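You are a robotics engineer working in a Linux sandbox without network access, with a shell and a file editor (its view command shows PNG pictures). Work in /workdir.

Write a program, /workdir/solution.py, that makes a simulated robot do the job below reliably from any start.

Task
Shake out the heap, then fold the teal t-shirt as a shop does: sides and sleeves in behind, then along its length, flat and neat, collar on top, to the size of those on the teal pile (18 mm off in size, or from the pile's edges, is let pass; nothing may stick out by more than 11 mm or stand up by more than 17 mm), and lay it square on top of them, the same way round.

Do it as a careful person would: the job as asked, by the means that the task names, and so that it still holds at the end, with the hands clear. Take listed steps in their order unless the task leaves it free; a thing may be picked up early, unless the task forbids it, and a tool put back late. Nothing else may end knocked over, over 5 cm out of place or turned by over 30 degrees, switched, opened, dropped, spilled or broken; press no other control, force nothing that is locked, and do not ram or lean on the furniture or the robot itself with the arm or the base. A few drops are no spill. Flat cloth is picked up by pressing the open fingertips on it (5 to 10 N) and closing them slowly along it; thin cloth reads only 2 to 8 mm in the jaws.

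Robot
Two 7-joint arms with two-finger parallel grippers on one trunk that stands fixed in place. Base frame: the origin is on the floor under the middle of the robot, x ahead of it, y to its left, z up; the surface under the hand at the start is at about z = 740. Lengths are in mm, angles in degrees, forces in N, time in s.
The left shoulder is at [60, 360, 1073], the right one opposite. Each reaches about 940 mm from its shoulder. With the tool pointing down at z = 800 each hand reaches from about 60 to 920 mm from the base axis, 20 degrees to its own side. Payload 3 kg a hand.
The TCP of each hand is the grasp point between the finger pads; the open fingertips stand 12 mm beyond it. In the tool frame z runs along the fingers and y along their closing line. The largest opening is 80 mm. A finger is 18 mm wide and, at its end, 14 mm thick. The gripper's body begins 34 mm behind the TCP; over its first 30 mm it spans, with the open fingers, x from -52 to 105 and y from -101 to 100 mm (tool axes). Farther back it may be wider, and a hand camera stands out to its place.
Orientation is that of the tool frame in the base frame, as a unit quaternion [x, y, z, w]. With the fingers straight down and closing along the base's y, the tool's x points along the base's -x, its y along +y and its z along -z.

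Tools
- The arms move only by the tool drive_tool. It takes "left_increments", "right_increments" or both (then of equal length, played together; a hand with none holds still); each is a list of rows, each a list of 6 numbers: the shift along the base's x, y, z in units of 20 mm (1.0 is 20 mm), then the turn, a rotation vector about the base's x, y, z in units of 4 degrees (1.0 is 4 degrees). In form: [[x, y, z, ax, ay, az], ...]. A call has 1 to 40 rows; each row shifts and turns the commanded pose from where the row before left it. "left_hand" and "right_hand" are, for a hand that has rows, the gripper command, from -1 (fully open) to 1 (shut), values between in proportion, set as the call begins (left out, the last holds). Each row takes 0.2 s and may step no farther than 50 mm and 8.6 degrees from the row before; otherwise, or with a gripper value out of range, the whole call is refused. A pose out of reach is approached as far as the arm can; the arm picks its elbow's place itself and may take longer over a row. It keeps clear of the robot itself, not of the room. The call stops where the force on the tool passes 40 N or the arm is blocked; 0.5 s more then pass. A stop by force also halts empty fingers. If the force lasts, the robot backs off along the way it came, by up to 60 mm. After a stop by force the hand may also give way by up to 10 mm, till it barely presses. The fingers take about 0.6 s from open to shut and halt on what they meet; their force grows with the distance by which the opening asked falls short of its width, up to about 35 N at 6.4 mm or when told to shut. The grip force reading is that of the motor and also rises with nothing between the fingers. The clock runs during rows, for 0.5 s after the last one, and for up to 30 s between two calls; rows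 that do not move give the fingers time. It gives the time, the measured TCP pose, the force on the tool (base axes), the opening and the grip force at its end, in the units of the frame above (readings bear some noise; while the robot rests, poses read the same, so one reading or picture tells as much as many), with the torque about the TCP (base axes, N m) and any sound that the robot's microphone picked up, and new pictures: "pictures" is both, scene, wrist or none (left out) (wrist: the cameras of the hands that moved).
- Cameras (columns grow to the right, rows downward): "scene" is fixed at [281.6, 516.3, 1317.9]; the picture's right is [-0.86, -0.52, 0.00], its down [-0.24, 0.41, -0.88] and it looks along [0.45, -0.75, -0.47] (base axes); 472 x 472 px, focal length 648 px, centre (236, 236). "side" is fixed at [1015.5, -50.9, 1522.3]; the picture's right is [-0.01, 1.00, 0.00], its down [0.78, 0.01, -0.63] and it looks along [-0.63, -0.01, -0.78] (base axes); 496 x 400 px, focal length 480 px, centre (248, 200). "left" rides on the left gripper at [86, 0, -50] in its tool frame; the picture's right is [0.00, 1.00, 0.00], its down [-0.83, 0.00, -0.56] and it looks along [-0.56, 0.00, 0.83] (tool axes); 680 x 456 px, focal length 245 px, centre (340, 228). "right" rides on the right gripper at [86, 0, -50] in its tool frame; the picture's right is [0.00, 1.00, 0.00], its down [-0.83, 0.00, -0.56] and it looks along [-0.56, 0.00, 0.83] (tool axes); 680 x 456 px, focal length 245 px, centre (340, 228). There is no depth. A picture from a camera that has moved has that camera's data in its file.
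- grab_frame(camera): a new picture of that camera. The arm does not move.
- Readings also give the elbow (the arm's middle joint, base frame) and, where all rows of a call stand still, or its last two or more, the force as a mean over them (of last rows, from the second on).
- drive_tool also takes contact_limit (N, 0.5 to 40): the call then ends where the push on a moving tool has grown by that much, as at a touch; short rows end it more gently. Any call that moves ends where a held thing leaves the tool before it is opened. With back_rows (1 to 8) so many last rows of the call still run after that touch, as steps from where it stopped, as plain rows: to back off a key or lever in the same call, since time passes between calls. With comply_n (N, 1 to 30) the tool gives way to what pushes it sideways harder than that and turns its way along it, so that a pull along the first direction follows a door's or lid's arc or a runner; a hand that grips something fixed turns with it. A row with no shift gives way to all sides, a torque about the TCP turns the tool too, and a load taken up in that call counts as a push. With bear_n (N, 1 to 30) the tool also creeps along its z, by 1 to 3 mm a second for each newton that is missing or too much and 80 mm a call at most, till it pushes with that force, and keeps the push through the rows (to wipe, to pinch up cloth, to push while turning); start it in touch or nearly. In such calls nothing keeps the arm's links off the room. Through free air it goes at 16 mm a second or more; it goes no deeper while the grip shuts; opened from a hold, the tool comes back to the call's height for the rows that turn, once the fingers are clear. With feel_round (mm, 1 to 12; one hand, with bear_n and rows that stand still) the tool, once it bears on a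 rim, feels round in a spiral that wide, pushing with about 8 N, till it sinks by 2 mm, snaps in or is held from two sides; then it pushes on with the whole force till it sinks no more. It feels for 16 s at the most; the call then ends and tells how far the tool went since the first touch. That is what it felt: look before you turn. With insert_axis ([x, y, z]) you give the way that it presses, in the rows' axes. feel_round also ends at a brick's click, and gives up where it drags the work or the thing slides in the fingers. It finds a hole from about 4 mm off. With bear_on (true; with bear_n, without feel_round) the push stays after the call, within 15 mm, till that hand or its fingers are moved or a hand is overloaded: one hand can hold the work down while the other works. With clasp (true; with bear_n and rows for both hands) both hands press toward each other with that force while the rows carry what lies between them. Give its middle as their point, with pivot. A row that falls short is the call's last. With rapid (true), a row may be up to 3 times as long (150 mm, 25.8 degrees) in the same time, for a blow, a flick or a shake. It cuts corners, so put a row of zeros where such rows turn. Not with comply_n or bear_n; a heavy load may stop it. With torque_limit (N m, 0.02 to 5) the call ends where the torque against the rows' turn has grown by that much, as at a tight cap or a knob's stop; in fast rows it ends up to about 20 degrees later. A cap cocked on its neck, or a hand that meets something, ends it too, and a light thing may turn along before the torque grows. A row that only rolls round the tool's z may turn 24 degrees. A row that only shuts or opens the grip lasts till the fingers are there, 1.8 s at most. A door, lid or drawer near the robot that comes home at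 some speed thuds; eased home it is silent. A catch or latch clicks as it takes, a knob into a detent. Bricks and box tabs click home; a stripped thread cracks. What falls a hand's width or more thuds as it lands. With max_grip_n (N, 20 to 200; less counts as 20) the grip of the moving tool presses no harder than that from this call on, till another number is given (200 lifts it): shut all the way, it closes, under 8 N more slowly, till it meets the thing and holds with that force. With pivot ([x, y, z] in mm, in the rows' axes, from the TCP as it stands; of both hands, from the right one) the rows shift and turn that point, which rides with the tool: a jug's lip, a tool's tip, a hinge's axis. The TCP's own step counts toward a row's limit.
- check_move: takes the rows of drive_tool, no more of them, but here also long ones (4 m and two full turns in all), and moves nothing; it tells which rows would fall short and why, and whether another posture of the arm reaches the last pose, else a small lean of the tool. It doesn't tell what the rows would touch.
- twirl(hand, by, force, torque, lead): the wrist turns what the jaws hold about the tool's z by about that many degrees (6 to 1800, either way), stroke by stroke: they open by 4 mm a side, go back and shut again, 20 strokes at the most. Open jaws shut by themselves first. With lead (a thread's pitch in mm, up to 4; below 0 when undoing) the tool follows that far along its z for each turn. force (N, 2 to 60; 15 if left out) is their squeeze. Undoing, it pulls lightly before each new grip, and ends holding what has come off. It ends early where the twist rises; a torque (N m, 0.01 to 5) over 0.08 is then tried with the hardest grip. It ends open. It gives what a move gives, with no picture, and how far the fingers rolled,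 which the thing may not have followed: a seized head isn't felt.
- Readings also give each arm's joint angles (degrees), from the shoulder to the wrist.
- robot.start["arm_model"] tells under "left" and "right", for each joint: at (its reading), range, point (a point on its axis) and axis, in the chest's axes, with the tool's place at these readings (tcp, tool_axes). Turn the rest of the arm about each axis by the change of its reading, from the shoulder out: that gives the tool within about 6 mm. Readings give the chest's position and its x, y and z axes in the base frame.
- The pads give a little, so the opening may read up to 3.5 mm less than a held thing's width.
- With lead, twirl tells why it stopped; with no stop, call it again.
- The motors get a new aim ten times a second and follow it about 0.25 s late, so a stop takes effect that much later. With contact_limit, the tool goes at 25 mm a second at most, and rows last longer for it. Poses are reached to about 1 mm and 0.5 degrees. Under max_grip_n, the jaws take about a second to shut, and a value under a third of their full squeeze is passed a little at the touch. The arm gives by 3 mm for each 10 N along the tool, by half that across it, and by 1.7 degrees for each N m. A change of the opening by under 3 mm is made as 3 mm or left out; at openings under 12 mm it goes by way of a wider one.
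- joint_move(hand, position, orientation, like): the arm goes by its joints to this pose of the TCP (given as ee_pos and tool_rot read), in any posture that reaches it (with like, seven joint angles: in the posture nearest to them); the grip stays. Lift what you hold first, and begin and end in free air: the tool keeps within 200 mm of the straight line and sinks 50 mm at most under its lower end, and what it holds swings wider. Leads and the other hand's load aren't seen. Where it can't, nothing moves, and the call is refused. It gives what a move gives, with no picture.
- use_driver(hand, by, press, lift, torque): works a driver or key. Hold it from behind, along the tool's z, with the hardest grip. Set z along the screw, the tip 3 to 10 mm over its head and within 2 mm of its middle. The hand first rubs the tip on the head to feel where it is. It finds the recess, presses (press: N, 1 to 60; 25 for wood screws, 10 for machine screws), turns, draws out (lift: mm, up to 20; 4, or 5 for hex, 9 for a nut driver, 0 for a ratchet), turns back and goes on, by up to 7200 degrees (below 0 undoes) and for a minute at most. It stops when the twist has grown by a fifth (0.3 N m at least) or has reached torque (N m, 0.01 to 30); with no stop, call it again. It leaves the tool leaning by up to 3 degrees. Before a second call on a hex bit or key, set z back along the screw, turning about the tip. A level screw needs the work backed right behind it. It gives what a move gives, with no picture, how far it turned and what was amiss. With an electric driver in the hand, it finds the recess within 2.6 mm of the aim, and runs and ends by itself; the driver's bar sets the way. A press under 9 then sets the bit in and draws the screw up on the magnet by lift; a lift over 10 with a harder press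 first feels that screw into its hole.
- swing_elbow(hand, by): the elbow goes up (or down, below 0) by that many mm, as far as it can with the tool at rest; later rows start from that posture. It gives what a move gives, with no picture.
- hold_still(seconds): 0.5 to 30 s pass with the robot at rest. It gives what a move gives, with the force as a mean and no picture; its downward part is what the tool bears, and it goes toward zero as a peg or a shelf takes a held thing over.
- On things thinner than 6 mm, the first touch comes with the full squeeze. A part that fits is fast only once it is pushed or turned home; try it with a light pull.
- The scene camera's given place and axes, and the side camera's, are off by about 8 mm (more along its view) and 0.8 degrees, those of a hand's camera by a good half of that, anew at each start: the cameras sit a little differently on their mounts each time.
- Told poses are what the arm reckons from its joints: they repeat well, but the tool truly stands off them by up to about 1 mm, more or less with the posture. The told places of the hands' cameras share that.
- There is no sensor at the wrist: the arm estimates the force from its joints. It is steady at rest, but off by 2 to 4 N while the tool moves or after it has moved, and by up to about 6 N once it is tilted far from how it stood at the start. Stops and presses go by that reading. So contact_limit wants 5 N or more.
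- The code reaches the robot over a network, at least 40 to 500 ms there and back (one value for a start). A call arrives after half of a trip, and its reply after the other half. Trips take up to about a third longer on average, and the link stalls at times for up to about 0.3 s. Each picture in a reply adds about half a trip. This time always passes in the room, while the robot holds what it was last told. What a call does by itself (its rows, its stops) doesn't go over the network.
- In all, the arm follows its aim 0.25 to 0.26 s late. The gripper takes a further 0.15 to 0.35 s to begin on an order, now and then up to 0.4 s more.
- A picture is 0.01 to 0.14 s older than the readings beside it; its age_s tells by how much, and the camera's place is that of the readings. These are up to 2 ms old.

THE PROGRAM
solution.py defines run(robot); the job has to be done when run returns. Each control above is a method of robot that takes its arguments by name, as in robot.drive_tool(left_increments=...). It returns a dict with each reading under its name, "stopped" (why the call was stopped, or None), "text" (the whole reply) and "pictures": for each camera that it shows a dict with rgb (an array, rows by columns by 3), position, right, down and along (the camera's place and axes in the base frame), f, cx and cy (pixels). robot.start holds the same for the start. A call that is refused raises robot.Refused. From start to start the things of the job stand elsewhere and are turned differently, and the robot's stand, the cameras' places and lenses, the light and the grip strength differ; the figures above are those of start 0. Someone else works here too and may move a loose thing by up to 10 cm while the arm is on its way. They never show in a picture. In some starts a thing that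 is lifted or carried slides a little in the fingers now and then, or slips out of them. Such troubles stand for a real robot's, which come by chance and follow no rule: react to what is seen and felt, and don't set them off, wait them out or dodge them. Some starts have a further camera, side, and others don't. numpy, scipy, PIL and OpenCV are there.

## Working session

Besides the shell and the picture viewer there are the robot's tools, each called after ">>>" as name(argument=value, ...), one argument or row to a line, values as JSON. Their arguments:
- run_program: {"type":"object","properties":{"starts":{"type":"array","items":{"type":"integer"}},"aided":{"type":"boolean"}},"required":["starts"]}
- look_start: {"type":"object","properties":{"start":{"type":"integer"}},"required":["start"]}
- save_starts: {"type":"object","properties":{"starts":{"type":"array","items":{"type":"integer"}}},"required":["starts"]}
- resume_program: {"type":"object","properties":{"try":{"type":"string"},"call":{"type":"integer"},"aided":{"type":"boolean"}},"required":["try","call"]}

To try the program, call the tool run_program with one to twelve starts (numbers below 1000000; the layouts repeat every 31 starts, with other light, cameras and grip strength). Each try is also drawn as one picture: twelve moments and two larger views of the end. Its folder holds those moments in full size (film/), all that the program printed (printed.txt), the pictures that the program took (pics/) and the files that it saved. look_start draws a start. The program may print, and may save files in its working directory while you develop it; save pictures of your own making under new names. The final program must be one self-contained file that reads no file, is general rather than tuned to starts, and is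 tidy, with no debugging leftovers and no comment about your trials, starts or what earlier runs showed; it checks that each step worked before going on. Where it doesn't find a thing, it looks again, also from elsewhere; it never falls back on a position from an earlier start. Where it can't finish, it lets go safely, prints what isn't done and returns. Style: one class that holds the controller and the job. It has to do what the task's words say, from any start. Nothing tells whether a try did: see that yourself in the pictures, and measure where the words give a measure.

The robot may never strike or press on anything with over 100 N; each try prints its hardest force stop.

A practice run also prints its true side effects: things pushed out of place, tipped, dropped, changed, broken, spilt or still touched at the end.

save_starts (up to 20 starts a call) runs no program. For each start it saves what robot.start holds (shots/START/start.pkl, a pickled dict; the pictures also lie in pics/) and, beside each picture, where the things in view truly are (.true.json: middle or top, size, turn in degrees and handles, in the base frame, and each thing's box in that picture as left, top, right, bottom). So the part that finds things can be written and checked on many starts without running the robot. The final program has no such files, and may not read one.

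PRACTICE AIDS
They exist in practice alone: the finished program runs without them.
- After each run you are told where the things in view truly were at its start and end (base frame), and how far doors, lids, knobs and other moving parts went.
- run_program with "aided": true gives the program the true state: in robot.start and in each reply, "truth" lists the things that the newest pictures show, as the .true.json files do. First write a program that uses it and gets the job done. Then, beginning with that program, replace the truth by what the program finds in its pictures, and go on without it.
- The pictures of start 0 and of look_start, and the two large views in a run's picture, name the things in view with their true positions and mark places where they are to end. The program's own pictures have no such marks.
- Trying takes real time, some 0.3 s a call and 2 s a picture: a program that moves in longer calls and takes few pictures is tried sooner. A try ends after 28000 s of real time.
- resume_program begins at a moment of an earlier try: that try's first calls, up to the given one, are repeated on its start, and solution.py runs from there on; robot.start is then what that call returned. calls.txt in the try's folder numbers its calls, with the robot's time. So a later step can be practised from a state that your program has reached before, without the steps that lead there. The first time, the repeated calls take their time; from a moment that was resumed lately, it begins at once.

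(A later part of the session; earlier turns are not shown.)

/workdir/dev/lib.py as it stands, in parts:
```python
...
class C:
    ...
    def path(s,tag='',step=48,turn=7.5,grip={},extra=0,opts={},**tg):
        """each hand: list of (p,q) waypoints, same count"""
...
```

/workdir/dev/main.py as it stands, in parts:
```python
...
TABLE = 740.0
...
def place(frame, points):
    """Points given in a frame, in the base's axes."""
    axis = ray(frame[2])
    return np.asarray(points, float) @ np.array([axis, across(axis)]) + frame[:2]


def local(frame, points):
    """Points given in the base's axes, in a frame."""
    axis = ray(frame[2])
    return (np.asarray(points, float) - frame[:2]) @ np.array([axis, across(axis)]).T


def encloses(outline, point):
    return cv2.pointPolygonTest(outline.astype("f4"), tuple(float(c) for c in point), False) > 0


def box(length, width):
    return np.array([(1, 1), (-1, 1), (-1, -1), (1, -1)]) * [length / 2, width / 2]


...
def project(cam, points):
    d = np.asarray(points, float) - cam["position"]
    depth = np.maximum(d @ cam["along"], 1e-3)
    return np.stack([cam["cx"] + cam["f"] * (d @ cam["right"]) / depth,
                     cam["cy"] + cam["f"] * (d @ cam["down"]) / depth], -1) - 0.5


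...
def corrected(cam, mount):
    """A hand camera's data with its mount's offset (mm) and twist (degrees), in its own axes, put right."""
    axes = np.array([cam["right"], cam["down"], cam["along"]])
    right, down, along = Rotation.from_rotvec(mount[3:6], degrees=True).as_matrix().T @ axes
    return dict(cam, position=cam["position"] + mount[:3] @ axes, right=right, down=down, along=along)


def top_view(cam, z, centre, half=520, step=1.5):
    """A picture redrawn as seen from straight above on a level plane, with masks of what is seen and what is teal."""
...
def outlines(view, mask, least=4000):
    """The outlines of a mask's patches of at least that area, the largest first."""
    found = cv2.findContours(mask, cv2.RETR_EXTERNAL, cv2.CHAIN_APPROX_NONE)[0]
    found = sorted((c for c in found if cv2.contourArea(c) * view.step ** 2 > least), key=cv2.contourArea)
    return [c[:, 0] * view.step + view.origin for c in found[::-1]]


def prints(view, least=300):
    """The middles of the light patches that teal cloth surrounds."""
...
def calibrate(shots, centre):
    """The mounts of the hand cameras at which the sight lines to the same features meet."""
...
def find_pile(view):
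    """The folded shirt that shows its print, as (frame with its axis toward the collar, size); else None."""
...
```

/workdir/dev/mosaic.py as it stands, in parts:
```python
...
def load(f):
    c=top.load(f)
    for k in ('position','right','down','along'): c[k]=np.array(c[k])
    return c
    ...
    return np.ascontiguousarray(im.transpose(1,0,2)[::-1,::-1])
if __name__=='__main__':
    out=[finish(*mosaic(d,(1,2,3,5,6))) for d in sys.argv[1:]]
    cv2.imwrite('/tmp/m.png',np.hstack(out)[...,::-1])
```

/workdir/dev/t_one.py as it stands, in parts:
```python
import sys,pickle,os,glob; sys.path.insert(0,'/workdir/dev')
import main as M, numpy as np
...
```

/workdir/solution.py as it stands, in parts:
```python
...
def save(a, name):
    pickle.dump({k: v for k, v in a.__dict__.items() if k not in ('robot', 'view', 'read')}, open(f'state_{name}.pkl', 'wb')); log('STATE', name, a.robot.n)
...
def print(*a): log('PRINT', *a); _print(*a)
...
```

```bash
cd /workdir; cat > dev/judge.py <<'E'
import sys,glob,json,os,numpy as np,cv2
from PIL import Image
from multiprocessing import Pool
sys.path.insert(0,'/workdir/dev')
from main import *
def cam(f):
    d={k:(np.array(v) if isinstance(v,list) else v) for k,v in json.load(open(f)).items()}
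    d['rgb']=np.array(Image.open(f[:-4]+'png').convert('RGB')); return d
def one(d):
    fs=sorted(f for f in glob.glob(d+'/pics/*_right.json') if not os.path.basename(f).startswith('000'))
    shots=[]
    for f in fs[:4]: shots+=[('left',cam(f.replace('right','left'))),('right',cam(f))]
    m=calibrate(shots,(650,-50))['right']
    info=[(f,json.load(open(f))) for f in fs[4:]]
    kind=lambda j,h: j['along'][2]<-0.99 and abs(j['position'][2]-740-h)<10
    st=[i for i,(f,j) in enumerate(info) if kind(j,430)]
    if not st: return d,None,'no stack picture'
    pi=[i for i,(f,j) in enumerate(info[:st[-1]]) if kind(j,470)][-1]
    c=corrected(cam(info[pi][0]),m); pile,size=find_pile(top_view(c,TABLE+30,c['position'][:2]))
    c=corrected(cam(info[st[-1]][0]),m); v=top_view(c,TABLE+52,pile[:2])
    o=next(o for o in outlines(v,v.teal) if encloses(o,pile[:2])); p=local(pile,o)
    txt=f"pile {pile.round().astype(int).tolist()} u {p[:,0].min():.0f}..{p[:,0].max():.0f} v {p[:,1].min():.0f}..{p[:,1].max():.0f} size {np.ptp(p[:,0]):.0f}x{np.ptp(p[:,1]):.0f} print {[local(pile,q).round().astype(int).tolist() for q in prints(v,4000)]} stacks {len(st)}"
    g=np.arange(-170,170,0.9); U,V=np.meshgrid(-g,-g,indexing='ij'); P=place(pile,np.stack([U,V],-1))
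    uv=project(c,np.dstack([P,np.full(U.shape,TABLE+52)])).astype('f4')
    im=cv2.remap(c['rgb'],uv[...,0],uv[...,1],cv2.INTER_CUBIC).copy()
    cv2.polylines(im,[np.round((170-box(244,215)[:,::-1])/0.9).astype('i4')],True,(255,0,0),1)
    cv2.putText(im,d.split('/')[-1],(4,16),0,0.55,(0,0,0),2)
    return d,im,txt
if __name__=='__main__':
    ds=sorted(x for a in sys.argv[1:] for x in glob.glob(f'/workdir/runs/{a}'))
    with Pool(4) as P: R=P.map(one,ds)
    ims=[]
    for d,im,t in R:
        print(d.split('/')[-1],t)
        if im is not None: ims.append(im)
    while len(ims)%4: ims.append(ims[0]*0)
    Image.fromarray(np.vstack([np.hstack(ims[i:i+4]) for i in range(0,len(ims),4)])).save('/tmp/m.png')
E
time python3 dev/judge.py '053_start263' '053_start60'; cp dev/main.py solution.py; python3 -c "import ast;ast.parse(open('solution.py').read())"; ls runs | sed 's/.*start//; s/_.*//' | sort -n | uniq | tail -5
```

```text
053_start263 pile [581, -356, -3] u -123..119 v -108..112 size 242x220 print [[-50, -10]] stacks 1
053_start60 pile [524, -189, -56] u -122..128 v -115..112 size 250x227 print [[-43, -12]] stacks 1
285
286
292
293
308
real	0m4.427s
user	0m7.198s
sys	0m0.507s
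```

>>> run_program(
  starts=[310,311,312,313,314,315,316,317,318,319,320,321],
)

```text
start 310: the program ran to its end; ended at 199 s after 77 calls; force stops 0; side effects: none; picture: runs/054_start310/film.png
truly, at the start (base frame, mm): teal t-shirt middle [666.0, 7.0, 770.0], its own corners (two of the hem, then the upper outer ends) [[593.0, 39.0, 742.0], [651.0, -20.0, 745.0], [642.0, -76.0, 741.0], [625.0, 103.0, 741.0]], the middle of its top edge [761.0, -32.0, 749.0], 18% lying open; folded teal t-shirt middle [653.0, -269.0, 771.0], turned -82.0 degrees; folded teal t-shirt middle [664.0, -259.0, 750.0], turned -85.0 degrees
truly, at the end (base frame, mm): teal t-shirt middle [640.0, -269.0, 793.0], its own corners (two of the hem, then the upper outer ends) [[755.0, -201.0, 791.0], [769.0, -311.0, 789.0], [677.0, -218.0, 801.0], [681.0, -284.0, 793.0]], the middle of its top edge [759.0, -261.0, 791.0], 27% lying open; folded teal t-shirt middle [653.0, -269.0, 771.0], turned -82.0 degrees; folded teal t-shirt middle [664.0, -259.0, 750.0], turned -85.0 degrees

start 311: the program ran to its end; ended at 189 s after 78 calls; force stops 1, the hardest at 40 N; side effects: none; picture: runs/054_start311/film.png
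truly, at the start (base frame, mm): teal t-shirt middle [431.0, -31.0, 770.0], its own corners (two of the hem, then the upper outer ends) [[354.0, -8.0, 742.0], [419.0, -59.0, 745.0], [416.0, -116.0, 741.0], [379.0, 60.0, 741.0]], the middle of its top edge [529.0, -59.0, 749.0], 18% lying open; folded teal t-shirt middle [476.0, -321.0, 771.0], turned -90.0 degrees; folded teal t-shirt middle [485.0, -317.0, 750.0], turned -92.0 degrees
truly, at the end (base frame, mm): teal t-shirt middle [459.0, -322.0, 793.0], its own corners (two of the hem, then the upper outer ends) [[586.0, -280.0, 788.0], [591.0, -399.0, 792.0], [492.0, -283.0, 802.0], [484.0, -349.0, 786.0]], the middle of its top edge [573.0, -323.0, 790.0], 27% lying open; folded teal t-shirt middle [476.0, -321.0, 771.0], turned -90.0 degrees; folded teal t-shirt middle [485.0, -317.0, 750.0], turned -92.0 degrees

start 312: the program ran to its end; ended at 253 s after 112 calls; force stops 0; side effects: none; picture: runs/054_start312/film.png
truly, at the start (base frame, mm): teal t-shirt middle [666.0, 5.0, 770.0], its own corners (two of the hem, then the upper outer ends) [[601.0, 53.0, 742.0], [645.0, -17.0, 745.0], [622.0, -70.0, 741.0], [648.0, 109.0, 741.0]], the middle of its top edge [748.0, -54.0, 749.0], 18% lying open; folded teal t-shirt middle [648.0, -283.0, 771.0], turned -81.0 degrees; folded teal t-shirt middle [660.0, -271.0, 750.0], turned -83.0 degrees
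truly, at the end (base frame, mm): teal t-shirt middle [635.0, -288.0, 794.0], its own corners (two of the hem, then the upper outer ends) [[755.0, -200.0, 777.0], [754.0, -296.0, 801.0], [672.0, -252.0, 793.0], [662.0, -292.0, 787.0]], the middle of its top edge [750.0, -269.0, 799.0], 27% lying open; folded teal t-shirt middle [648.0, -283.0, 771.0], turned -81.0 degrees; folded teal t-shirt middle [660.0, -271.0, 750.0], turned -83.0 degrees
Setback: the hands did not hold a sleeve and the hem.

start 313: the program ran to its end; ended at 187 s after 78 calls; force stops 1, the hardest at 40 N; side effects: none; picture: runs/054_start313/film.png
truly, at the start (base frame, mm): teal t-shirt middle [511.0, 6.0, 770.0], its own corners (two of the hem, then the upper outer ends) [[448.0, 56.0, 742.0], [489.0, -15.0, 745.0], [465.0, -67.0, 741.0], [496.0, 110.0, 741.0]], the middle of its top edge [592.0, -56.0, 749.0], 18% lying open; folded teal t-shirt middle [576.0, -276.0, 771.0], turned -83.0 degrees; folded teal t-shirt middle [588.0, -266.0, 750.0], turned -86.0 degrees
truly, at the end (base frame, mm): teal t-shirt middle [560.0, -280.0, 793.0], its own corners (two of the hem, then the upper outer ends) [[689.0, -201.0, 785.0], [683.0, -303.0, 794.0], [590.0, -245.0, 799.0], [573.0, -273.0, 789.0]], the middle of its top edge [677.0, -279.0, 792.0], 27% lying open; folded teal t-shirt middle [576.0, -276.0, 771.0], turned -83.0 degrees; folded teal t-shirt middle [588.0, -266.0, 750.0], turned -86.0 degrees

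start 314: the program ran to its end; ended at 894 s after 386 calls; force stops 0; side effects: none; picture: runs/054_start314/film.png
truly, at the start (base frame, mm): teal t-shirt middle [600.0, 162.0, 770.0], its own corners (two of the hem, then the upper outer ends) [[521.0, 149.0, 742.0], [601.0, 131.0, 745.0], [623.0, 79.0, 741.0], [513.0, 221.0, 741.0]], the middle of its top edge [700.0, 179.0, 749.0], 18% lying open; folded teal t-shirt middle [524.0, -158.0, 771.0], turned -89.0 degrees; folded teal t-shirt middle [532.0, -153.0, 750.0], turned -91.0 degrees
truly, at the end (base frame, mm): teal t-shirt middle [511.0, -158.0, 794.0], its own corners (two of the hem, then the upper outer ends) [[611.0, -83.0, 784.0], [613.0, -231.0, 791.0], [543.0, -120.0, 796.0], [551.0, -199.0, 794.0]], the middle of its top edge [630.0, -164.0, 784.0], 27% lying open; folded teal t-shirt middle [524.0, -158.0, 771.0], turned -89.0 degrees; folded teal t-shirt middle [532.0, -153.0, 750.0], turned -91.0 degrees
Setback: the shirt did not fall open.
Setback: the shirt did not fall open.
Setback: the hands did not hold a sleeve and the hem.
Setback: the hands did not hold a sleeve and the hem.
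Setback: the hands did not hold a sleeve and the hem.
Setback: the hands did not hold a sleeve and the hem.
Setback: the hands did not hold a sleeve and the hem.
Setback: the shirt does not lie square on the pile.
Setback: the shirt did not fall open.
Setback: the hands did not hold a sleeve and the hem.
Setback: the shirt did not fall open.

start 315: the program ran to its end; ended at 219 s after 82 calls; force stops 0; side effects: none; picture: runs/054_start315/film.png
truly, at the start (base frame, mm): teal t-shirt middle [675.0, -40.0, 770.0], its own corners (two of the hem, then the upper outer ends) [[597.0, -21.0, 742.0], [665.0, -69.0, 745.0], [665.0, -126.0, 741.0], [619.0, 48.0, 741.0]], the middle of its top edge [775.0, -63.0, 749.0], 18% lying open; folded teal t-shirt middle [656.0, -280.0, 771.0], turned -100.0 degrees; folded teal t-shirt middle [665.0, -284.0, 750.0], turned -102.0 degrees
truly, at the end (base frame, mm): teal t-shirt middle [617.0, -277.0, 793.0], its own corners (two of the hem, then the upper outer ends) [[759.0, -278.0, 783.0], [730.0, -371.0, 792.0], [648.0, -249.0, 800.0], [639.0, -297.0, 787.0]], the middle of its top edge [727.0, -293.0, 796.0], 28% lying open; folded teal t-shirt middle [631.0, -279.0, 771.0], turned -99.0 degrees; folded teal t-shirt middle [641.0, -284.0, 750.0], turned -102.0 degrees

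start 316: the program ran to its end; ended at 221 s after 90 calls; force stops 2, the hardest at 40 N; side effects: none; picture: runs/054_start316/film.png
truly, at the start (base frame, mm): teal t-shirt middle [644.0, -69.0, 770.0], its own corners (two of the hem, then the upper outer ends) [[572.0, -34.0, 742.0], [628.0, -95.0, 745.0], [617.0, -151.0, 741.0], [606.0, 29.0, 741.0]], the middle of its top edge [737.0, -111.0, 749.0], 18% lying open; folded teal t-shirt middle [587.0, -383.0, 771.0], turned -98.0 degrees; folded teal t-shirt middle [596.0, -388.0, 750.0], turned -101.0 degrees
truly, at the end (base frame, mm): teal t-shirt middle [571.0, -383.0, 794.0], its own corners (two of the hem, then the upper outer ends) [[715.0, -347.0, 792.0], [679.0, -438.0, 791.0], [618.0, -342.0, 796.0], [592.0, -370.0, 789.0]], the middle of its top edge [689.0, -397.0, 789.0], 27% lying open; folded teal t-shirt middle [582.0, -385.0, 771.0], turned -96.0 degrees; folded teal t-shirt middle [590.0, -389.0, 750.0], turned -99.0 degrees

start 317: the program ran to its end; ended at 211 s after 83 calls; force stops 1, the hardest at 40 N; side effects: none; picture: runs/054_start317/film.png
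truly, at the start (base frame, mm): teal t-shirt middle [707.0, -8.0, 770.0], its own corners (two of the hem, then the upper outer ends) [[645.0, 42.0, 742.0], [685.0, -30.0, 745.0], [661.0, -82.0, 741.0], [693.0, 96.0, 741.0]], the middle of its top edge [787.0, -71.0, 749.0], 18% lying open; folded teal t-shirt middle [526.0, -219.0, 771.0], turned -138.0 degrees; folded teal t-shirt middle [533.0, -225.0, 750.0], turned -140.0 degrees
truly, at the end (base frame, mm): teal t-shirt middle [485.0, -242.0, 793.0], its own corners (two of the hem, then the upper outer ends) [[613.0, -328.0, 777.0], [512.0, -370.0, 796.0], [547.0, -247.0, 801.0], [494.0, -278.0, 790.0]], the middle of its top edge [548.0, -332.0, 798.0], 27% lying open; folded teal t-shirt middle [495.0, -241.0, 771.0], turned -141.0 degrees; folded teal t-shirt middle [498.0, -250.0, 750.0], turned -144.0 degrees

start 318: the program ran to its end; ended at 227 s after 78 calls; force stops 1, the hardest at 40 N; side effects: none; picture: runs/054_start318/film.png
truly, at the start (base frame, mm): teal t-shirt middle [498.0, -17.0, 770.0], its own corners (two of the hem, then the upper outer ends) [[428.0, 25.0, 742.0], [479.0, -41.0, 745.0], [462.0, -95.0, 741.0], [469.0, 84.0, 741.0]], the middle of its top edge [586.0, -68.0, 749.0], 18% lying open; folded teal t-shirt middle [545.0, -282.0, 771.0], turned -83.0 degrees; folded teal t-shirt middle [557.0, -272.0, 750.0], turned -86.0 degrees
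truly, at the end (base frame, mm): teal t-shirt middle [530.0, -284.0, 793.0], its own corners (two of the hem, then the upper outer ends) [[652.0, -240.0, 792.0], [654.0, -320.0, 788.0], [561.0, -260.0, 795.0], [569.0, -314.0, 787.0]], the middle of its top edge [651.0, -267.0, 795.0], 28% lying open; folded teal t-shirt middle [545.0, -282.0, 771.0], turned -83.0 degrees; folded teal t-shirt middle [557.0, -272.0, 750.0], turned -86.0 degrees

start 319: the program ran to its end; ended at 203 s after 81 calls; force stops 0; side effects: none; picture: runs/054_start319/film.png
truly, at the start (base frame, mm): teal t-shirt middle [670.0, 53.0, 770.0], its own corners (two of the hem, then the upper outer ends) [[591.0, 41.0, 742.0], [671.0, 22.0, 745.0], [693.0, -30.0, 741.0], [584.0, 113.0, 741.0]], the middle of its top edge [771.0, 70.0, 749.0], 18% lying open; folded teal t-shirt middle [633.0, -215.0, 771.0], turned -91.0 degrees; folded teal t-shirt middle [642.0, -212.0, 750.0], turned -93.0 degrees
truly, at the end (base frame, mm): teal t-shirt middle [625.0, -218.0, 793.0], its own corners (two of the hem, then the upper outer ends) [[759.0, -139.0, 786.0], [728.0, -289.0, 786.0], [660.0, -175.0, 796.0], [657.0, -241.0, 786.0]], the middle of its top edge [741.0, -227.0, 792.0], 28% lying open; folded teal t-shirt middle [633.0, -215.0, 771.0], turned -91.0 degrees; folded teal t-shirt middle [642.0, -212.0, 750.0], turned -93.0 degrees

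start 320: the program ran to its end; ended at 200 s after 78 calls; force stops 1, the hardest at 40 N; side effects: none; picture: runs/054_start320/film.png
truly, at the start (base frame, mm): teal t-shirt middle [539.0, 95.0, 770.0], its own corners (two of the hem, then the upper outer ends) [[472.0, 140.0, 742.0], [518.0, 72.0, 745.0], [499.0, 18.0, 741.0], [516.0, 197.0, 741.0]], the middle of its top edge [624.0, 39.0, 749.0], 18% lying open; folded teal t-shirt middle [525.0, -174.0, 771.0], turned -87.0 degrees; folded teal t-shirt middle [535.0, -168.0, 750.0], turned -90.0 degrees
truly, at the end (base frame, mm): teal t-shirt middle [515.0, -176.0, 794.0], its own corners (two of the hem, then the upper outer ends) [[637.0, -136.0, 784.0], [602.0, -237.0, 783.0], [562.0, -170.0, 796.0], [552.0, -198.0, 787.0]], the middle of its top edge [631.0, -170.0, 791.0], 27% lying open; folded teal t-shirt middle [525.0, -174.0, 771.0], turned -87.0 degrees; folded teal t-shirt middle [535.0, -168.0, 750.0], turned -90.0 degrees

start 321: the program ran to its end; ended at 202 s after 80 calls; force stops 1, the hardest at 40 N; side effects: none; picture: runs/054_start321/film.png
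truly, at the start (base frame, mm): teal t-shirt middle [660.0, 64.0, 770.0], its own corners (two of the hem, then the upper outer ends) [[579.0, 69.0, 742.0], [654.0, 33.0, 745.0], [664.0, -23.0, 741.0], [588.0, 141.0, 741.0]], the middle of its top edge [761.0, 58.0, 749.0], 18% lying open; folded teal t-shirt middle [680.0, -226.0, 771.0], turned -80.0 degrees; folded teal t-shirt middle [692.0, -214.0, 750.0], turned -83.0 degrees
truly, at the end (base frame, mm): teal t-shirt middle [668.0, -232.0, 793.0], its own corners (two of the hem, then the upper outer ends) [[785.0, -125.0, 798.0], [800.0, -291.0, 787.0], [705.0, -181.0, 794.0], [707.0, -261.0, 787.0]], the middle of its top edge [781.0, -208.0, 789.0], 27% lying open; folded teal t-shirt middle [680.0, -226.0, 771.0], turned -80.0 degrees; folded teal t-shirt middle [692.0, -214.0, 750.0], turned -83.0 degrees
```

```bash
cd /workdir; python3 dev/judge.py '054_start*'
```

```text
054_start310 pile [652, -269, 6] u -124..118 v -109..114 size 242x222 print [[-45, 0]] stacks 1
054_start311 no stack picture
054_start312 pile [649, -284, 8] u -121..122 v -109..104 size 242x213 print [[-48, 1]] stacks 1
054_start313 pile [575, -277, 5] u -123..114 v -109..99 size 238x208 print [[-50, -4]] stacks 1
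054_start314 pile [522, -158, 0] u -121..116 v -112..107 size 237x219 print [[-39, 4]] stacks 2
054_start315 pile [630, -279, -11] u -123..131 v -107..112 size 254x219 print [[-57, 8]] stacks 1
054_start316 pile [539, -384, -10] u -125..124 v -104..110 size 249x214 print [[-46, -5]] stacks 1
054_start317 pile [493, -242, -54] u -119..133 v -118..102 size 253x220 print [[-51, -6]] stacks 1
054_start318 pile [545, -283, 5] u -123..122 v -106..108 size 245x214 print [[-45, 3]] stacks 1
054_start319 pile [632, -216, -2] u -119..120 v -110..106 size 240x216 print [[-45, -3]] stacks 1
054_start320 pile [524, -176, 1] u -120..122 v -107..106 size 242x213 print [[-44, -1]] stacks 1
054_start321 pile [679, -227, 9] u -124..120 v -111..110 size 245x220 print [[-51, -1]] stacks 1
```

View /tmp/m.png

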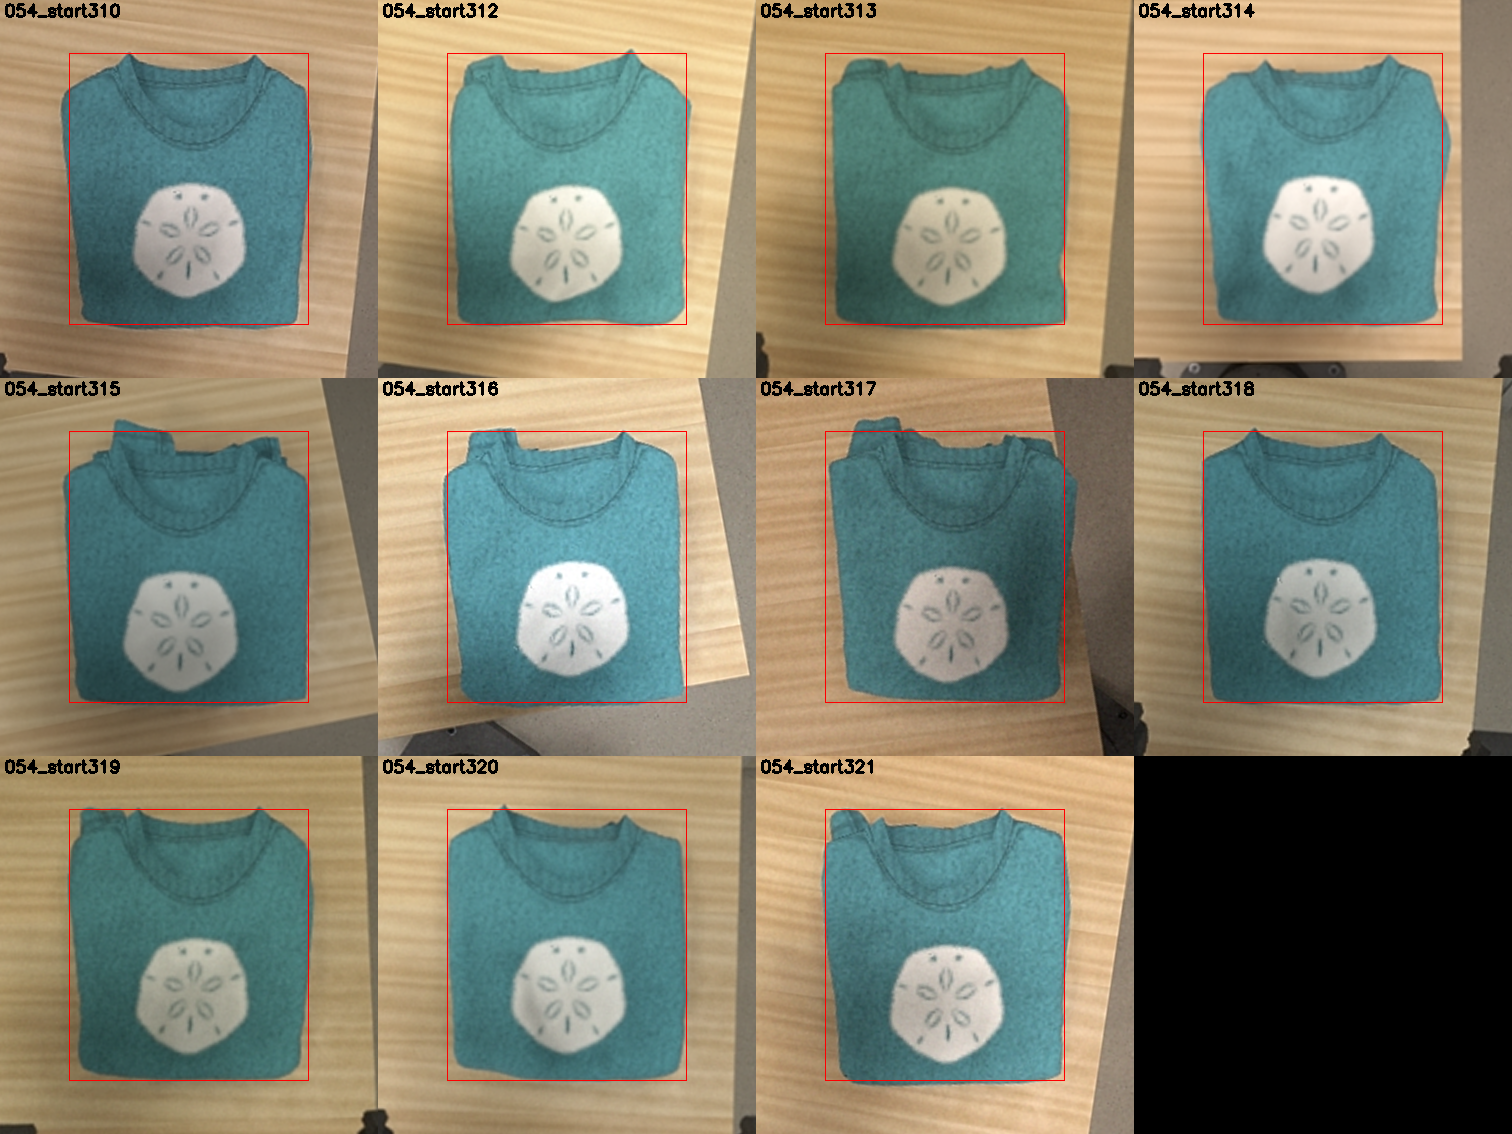

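View /workdir/runs/054_start321/film.png

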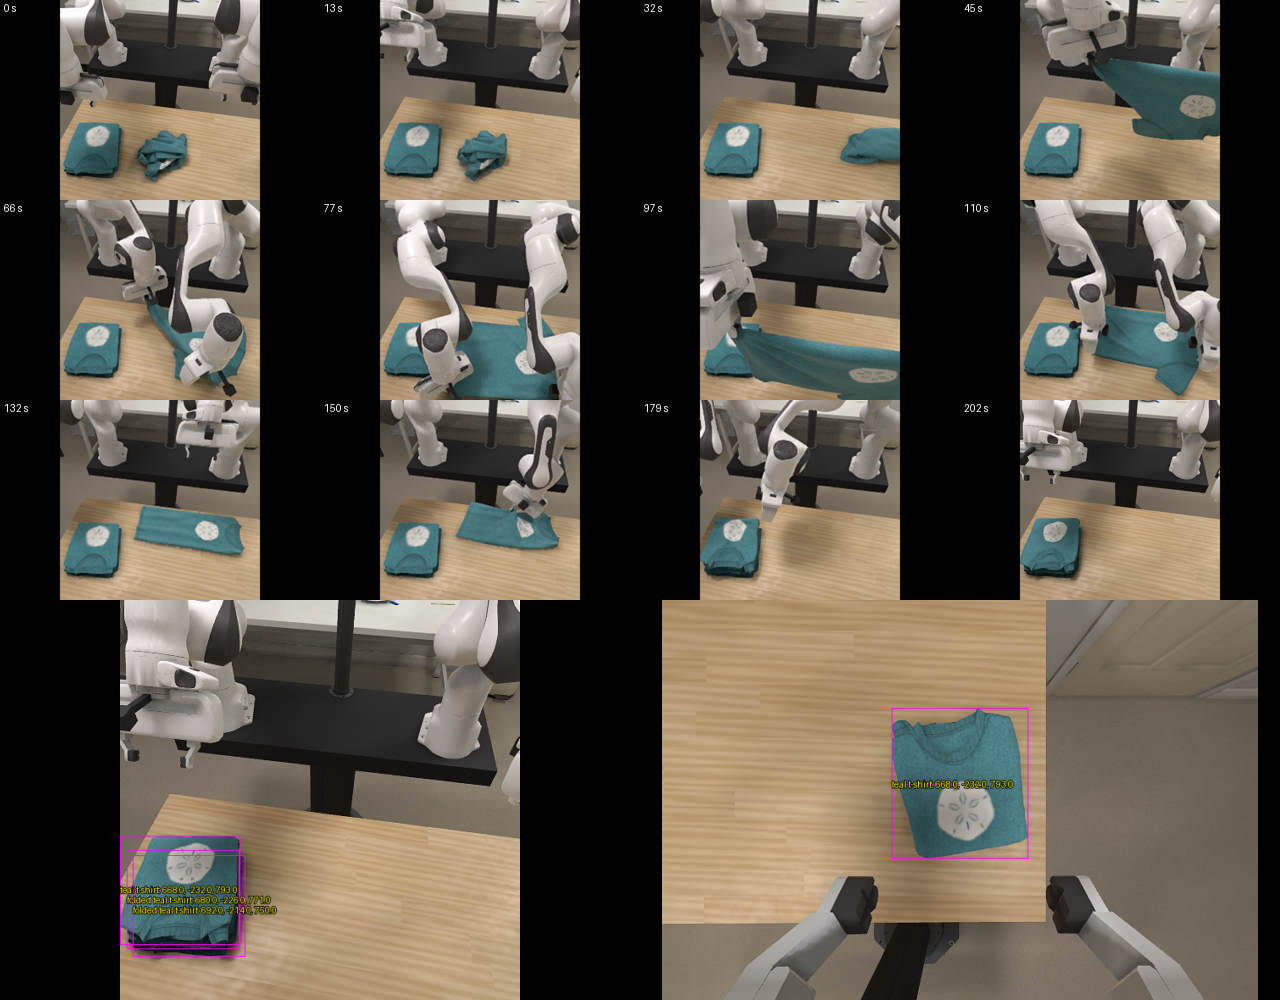

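```bash
cd /workdir; for f in $(ls runs/054_start311/pics/*right.json | tail -3); do cat $f; echo; done; python3 - <<'E'
import json,glob
seen=set()
for f in sorted(glob.glob('shots/*/pics/*side*.true.json')+glob.glob('shots/*/pics/*right*.true.json'))[:60]:
    d=json.load(open(f)); d=d if isinstance(d,list) else d.get('things',d)
    for t in d:
        if t['name'].startswith('folded'):
            k=(tuple(t.get('size',())),t.get('yaw'))
            if k not in seen: seen.add(k); print({a:b for a,b in t.items() if a!='box'})
E
```

```text
{"position": [554.8, -466.3, 1069.5], "right": [-0.7672, -0.6414, 0.0007], "down": [-0.5302, 0.6347, 0.5621], "along": [-0.361, 0.4308, -0.827], "f": 245.1, "cx": 340.0, "cy": 228.0, "age_s": 0.117}
{"position": [676.9, 116.9, 912.4], "right": [-0.0075, -1.0, 0.0019], "down": [-0.8271, 0.0073, 0.5621], "along": [-0.5621, 0.0026, -0.8271], "f": 245.1, "cx": 340.0, "cy": 228.0, "age_s": 0.11}
{"position": [456.4, -322.1, 1163.9], "right": [-0.0024, -0.9999, 0.0138], "down": [-0.9884, 0.0044, 0.1517], "along": [-0.1517, -0.0132, -0.9884], "f": 245.1, "cx": 340.0, "cy": 228.0, "age_s": 0.119}
{'name': 'folded teal t-shirt', 'centre': [652.0, -269.0, 771.0], 'size': [215.0, 244.0, 21.0], 'yaw': -82.0, 'tilt': 0, 'foot_top_z': [761.0, 781.0]}
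{'name': 'folded teal t-shirt', 'centre': [664.0, -259.0, 750.0], 'size': [215.0, 244.0, 21.0], 'yaw': -85.0, 'tilt': 0, 'foot_top_z': [738.0, 762.0]}
{'name': 'folded teal t-shirt', 'centre': [476.0, -321.0, 771.0], 'size': [215.0, 244.0, 21.0], 'yaw': -90.0, 'tilt': 0, 'foot_top_z': [761.0, 781.0]}
{'name': 'folded teal t-shirt', 'centre': [485.0, -317.0, 750.0], 'size': [215.0, 244.0, 21.0], 'yaw': -92.0, 'tilt': 0, 'foot_top_z': [738.0, 762.0]}
{'name': 'folded teal t-shirt', 'centre': [525.0, -174.0, 771.0], 'size': [215.0, 244.0, 21.0], 'yaw': -87.0, 'tilt': 0, 'foot_top_z': [761.0, 781.0]}
{'name': 'folded teal t-shirt', 'centre': [680.0, -226.0, 771.0], 'size': [215.0, 244.0, 21.0], 'yaw': -80.0, 'tilt': 0, 'foot_top_z': [761.0, 781.0]}
{'name': 'folded teal t-shirt', 'centre': [692.0, -214.0, 750.0], 'size': [215.0, 244.0, 21.0], 'yaw': -83.0, 'tilt': 0, 'foot_top_z': [738.0, 762.0]}
{'name': 'folded teal t-shirt', 'centre': [624.0, -320.0, 750.0], 'size': [215.0, 244.0, 21.0], 'yaw': -86.0, 'tilt': 0, 'foot_top_z': [738.0, 762.0]}
{'name': 'folded teal t-shirt', 'centre': [773.0, -313.0, 771.0], 'size': [215.0, 244.0, 21.0], 'yaw': -98.0, 'tilt': 0, 'foot_top_z': [761.0, 781.0]}
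{'name': 'folded teal t-shirt', 'centre': [720.0, -341.0, 771.0], 'size': [215.0, 244.0, 21.0], 'yaw': -89.0, 'tilt': 0, 'foot_top_z': [761.0, 781.0]}
{'name': 'folded teal t-shirt', 'centre': [582.0, -354.0, 771.0], 'size': [215.0, 244.0, 21.0], 'yaw': -91.0, 'tilt': 0, 'foot_top_z': [761.0, 781.0]}
{'name': 'folded teal t-shirt', 'centre': [591.0, -352.0, 750.0], 'size': [215.0, 244.0, 21.0], 'yaw': -94.0, 'tilt': 0, 'foot_top_z': [738.0, 762.0]}
{'name': 'folded teal t-shirt', 'centre': [621.0, -215.0, 771.0], 'size': [215.0, 244.0, 21.0], 'yaw': -93.0, 'tilt': 0, 'foot_top_z': [761.0, 781.0]}
{'name': 'folded teal t-shirt', 'centre': [630.0, -215.0, 750.0], 'size': [215.0, 244.0, 21.0], 'yaw': -96.0, 'tilt': 0, 'foot_top_z': [738.0, 762.0]}
{'name': 'folded teal t-shirt', 'centre': [592.0, -371.0, 771.0], 'size': [215.0, 244.0, 21.0], 'yaw': -81.0, 'tilt': 0, 'foot_top_z': [761.0, 781.0]}
{'name': 'folded teal t-shirt', 'centre': [604.0, -359.0, 750.0], 'size': [215.0, 244.0, 21.0], 'yaw': -84.0, 'tilt': 0, 'foot_top_z': [738.0, 762.0]}
{'name': 'folded teal t-shirt', 'centre': [656.0, -280.0, 771.0], 'size': [215.0, 244.0, 21.0], 'yaw': -100.0, 'tilt': 0, 'foot_top_z': [761.0, 781.0]}
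{'name': 'folded teal t-shirt', 'centre': [665.0, -284.0, 750.0], 'size': [215.0, 244.0, 21.0], 'yaw': -102.0, 'tilt': 0, 'foot_top_z': [738.0, 762.0]}
{'name': 'folded teal t-shirt', 'centre': [596.0, -388.0, 750.0], 'size': [215.0, 244.0, 21.0], 'yaw': -101.0, 'tilt': 0, 'foot_top_z': [738.0, 762.0]}
{'name': 'folded teal t-shirt', 'centre': [526.0, -219.0, 771.0], 'size': [215.0, 244.0, 21.0], 'yaw': -138.0, 'tilt': 0, 'foot_top_z': [761.0, 781.0]}
{'name': 'folded teal t-shirt', 'centre': [533.0, -225.0, 750.0], 'size': [215.0, 244.0, 21.0], 'yaw': -140.0, 'tilt': 0, 'foot_top_z': [738.0, 762.0]}
```

```bash
cd /workdir; cmp dev/main.py solution.py && echo same; wc -l solution.py; cat dev/judge.py; ls; ls dev
```

```text
same
1055 solution.py
import sys,glob,json,os,numpy as np,cv2
from PIL import Image
from multiprocessing import Pool
sys.path.insert(0,'/workdir/dev')
from main import *
def cam(f):
    d={k:(np.array(v) if isinstance(v,list) else v) for k,v in json.load(open(f)).items()}
    d['rgb']=np.array(Image.open(f[:-4]+'png').convert('RGB')); return d
def one(d):
    fs=sorted(f for f in glob.glob(d+'/pics/*_right.json') if not os.path.basename(f).startswith('000'))
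    shots=[]
    for f in fs[:4]: shots+=[('left',cam(f.replace('right','left'))),('right',cam(f))]
    m=calibrate(shots,(650,-50))['right']
    info=[(f,json.load(open(f))) for f in fs[4:]]
    kind=lambda j,h: j['along'][2]<-0.99 and abs(j['position'][2]-740-h)<10
    st=[i for i,(f,j) in enumerate(info) if kind(j,430)]
    if not st: return d,None,'no stack picture'
    pi=[i for i,(f,j) in enumerate(info[:st[-1]]) if kind(j,470)][-1]
    c=corrected(cam(info[pi][0]),m); pile,size=find_pile(top_view(c,TABLE+30,c['position'][:2]))
    c=corrected(cam(info[st[-1]][0]),m); v=top_view(c,TABLE+52,pile[:2])
    o=next(o for o in outlines(v,v.teal) if encloses(o,pile[:2])); p=local(pile,o)
    txt=f"pile {pile.round().astype(int).tolist()} u {p[:,0].min():.0f}..{p[:,0].max():.0f} v {p[:,1].min():.0f}..{p[:,1].max():.0f} size {np.ptp(p[:,0]):.0f}x{np.ptp(p[:,1]):.0f} print {[local(pile,q).round().astype(int).tolist() for q in prints(v,4000)]} stacks {len(st)}"
    g=np.arange(-170,170,0.9); U,V=np.meshgrid(-g,-g,indexing='ij'); P=place(pile,np.stack([U,V],-1))
    uv=project(c,np.dstack([P,np.full(U.shape,TABLE+52)])).astype('f4')
    im=cv2.remap(c['rgb'],uv[...,0],uv[...,1],cv2.INTER_CUBIC).copy()
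    cv2.polylines(im,[np.round((170-box(244,215)[:,::-1])/0.9).astype('i4')],True,(255,0,0),1)
    cv2.putText(im,d.split('/')[-1],(4,16),0,0.55,(0,0,0),2)
    return d,im,txt
if __name__=='__main__':
    ds=sorted(x for a in sys.argv[1:] for x in glob.glob(f'/workdir/runs/{a}'))
    with Pool(4) as P: R=P.map(one,ds)
    ims=[]
    for d,im,t in R:
        print(d.split('/')[-1],t)
        if im is not None: ims.append(im)
    while len(ims)%4: ims.append(ims[0]*0)
    Image.fromarray(np.vstack([np.hstack(ims[i:i+4]) for i in range(0,len(ims),4)])).save('/tmp/m.png')
dev
log.txt
pics
runs
shots
solution.py
start0
__pycache__
arm.py
arm_014.py
arm_029.py
build.sh
chain.py
core.py
core_029.py
dry.py
exp.py
exp_014.py
exp_024.py
exp_026.py
exp_030.py
exp_031.py
exp_032.py
exp_033.py
exp_034.py
exp_036.py
exp_040.py
exp_041.py
exp_043.py
exp_047.py
exp_048.py
exp_049.py
exp_050.py
exp_forced.py
exp_full.py
hmap.py
job.py
job_008.py
job_010.py
job_012.py
job_013.py
job_014.py
job_029.py
job_034.py
job_037.py
job_039.py
job_042.py
job_043.py
judge.py
kin.py
lib.py
log.py
log_043.py
main.py
main_044.py
main_047.py
main_051.py
main_052.py
main_053.py
main_054.py
mont.py
mosaic.py
multi.py
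offs.py
scans.py
snaps.py
t_cal.py
t_fit.py
t_hover.py
t_one.py
t_part.py
t_pile.py
taillen.py
tails.py
top.py
tops.py
```

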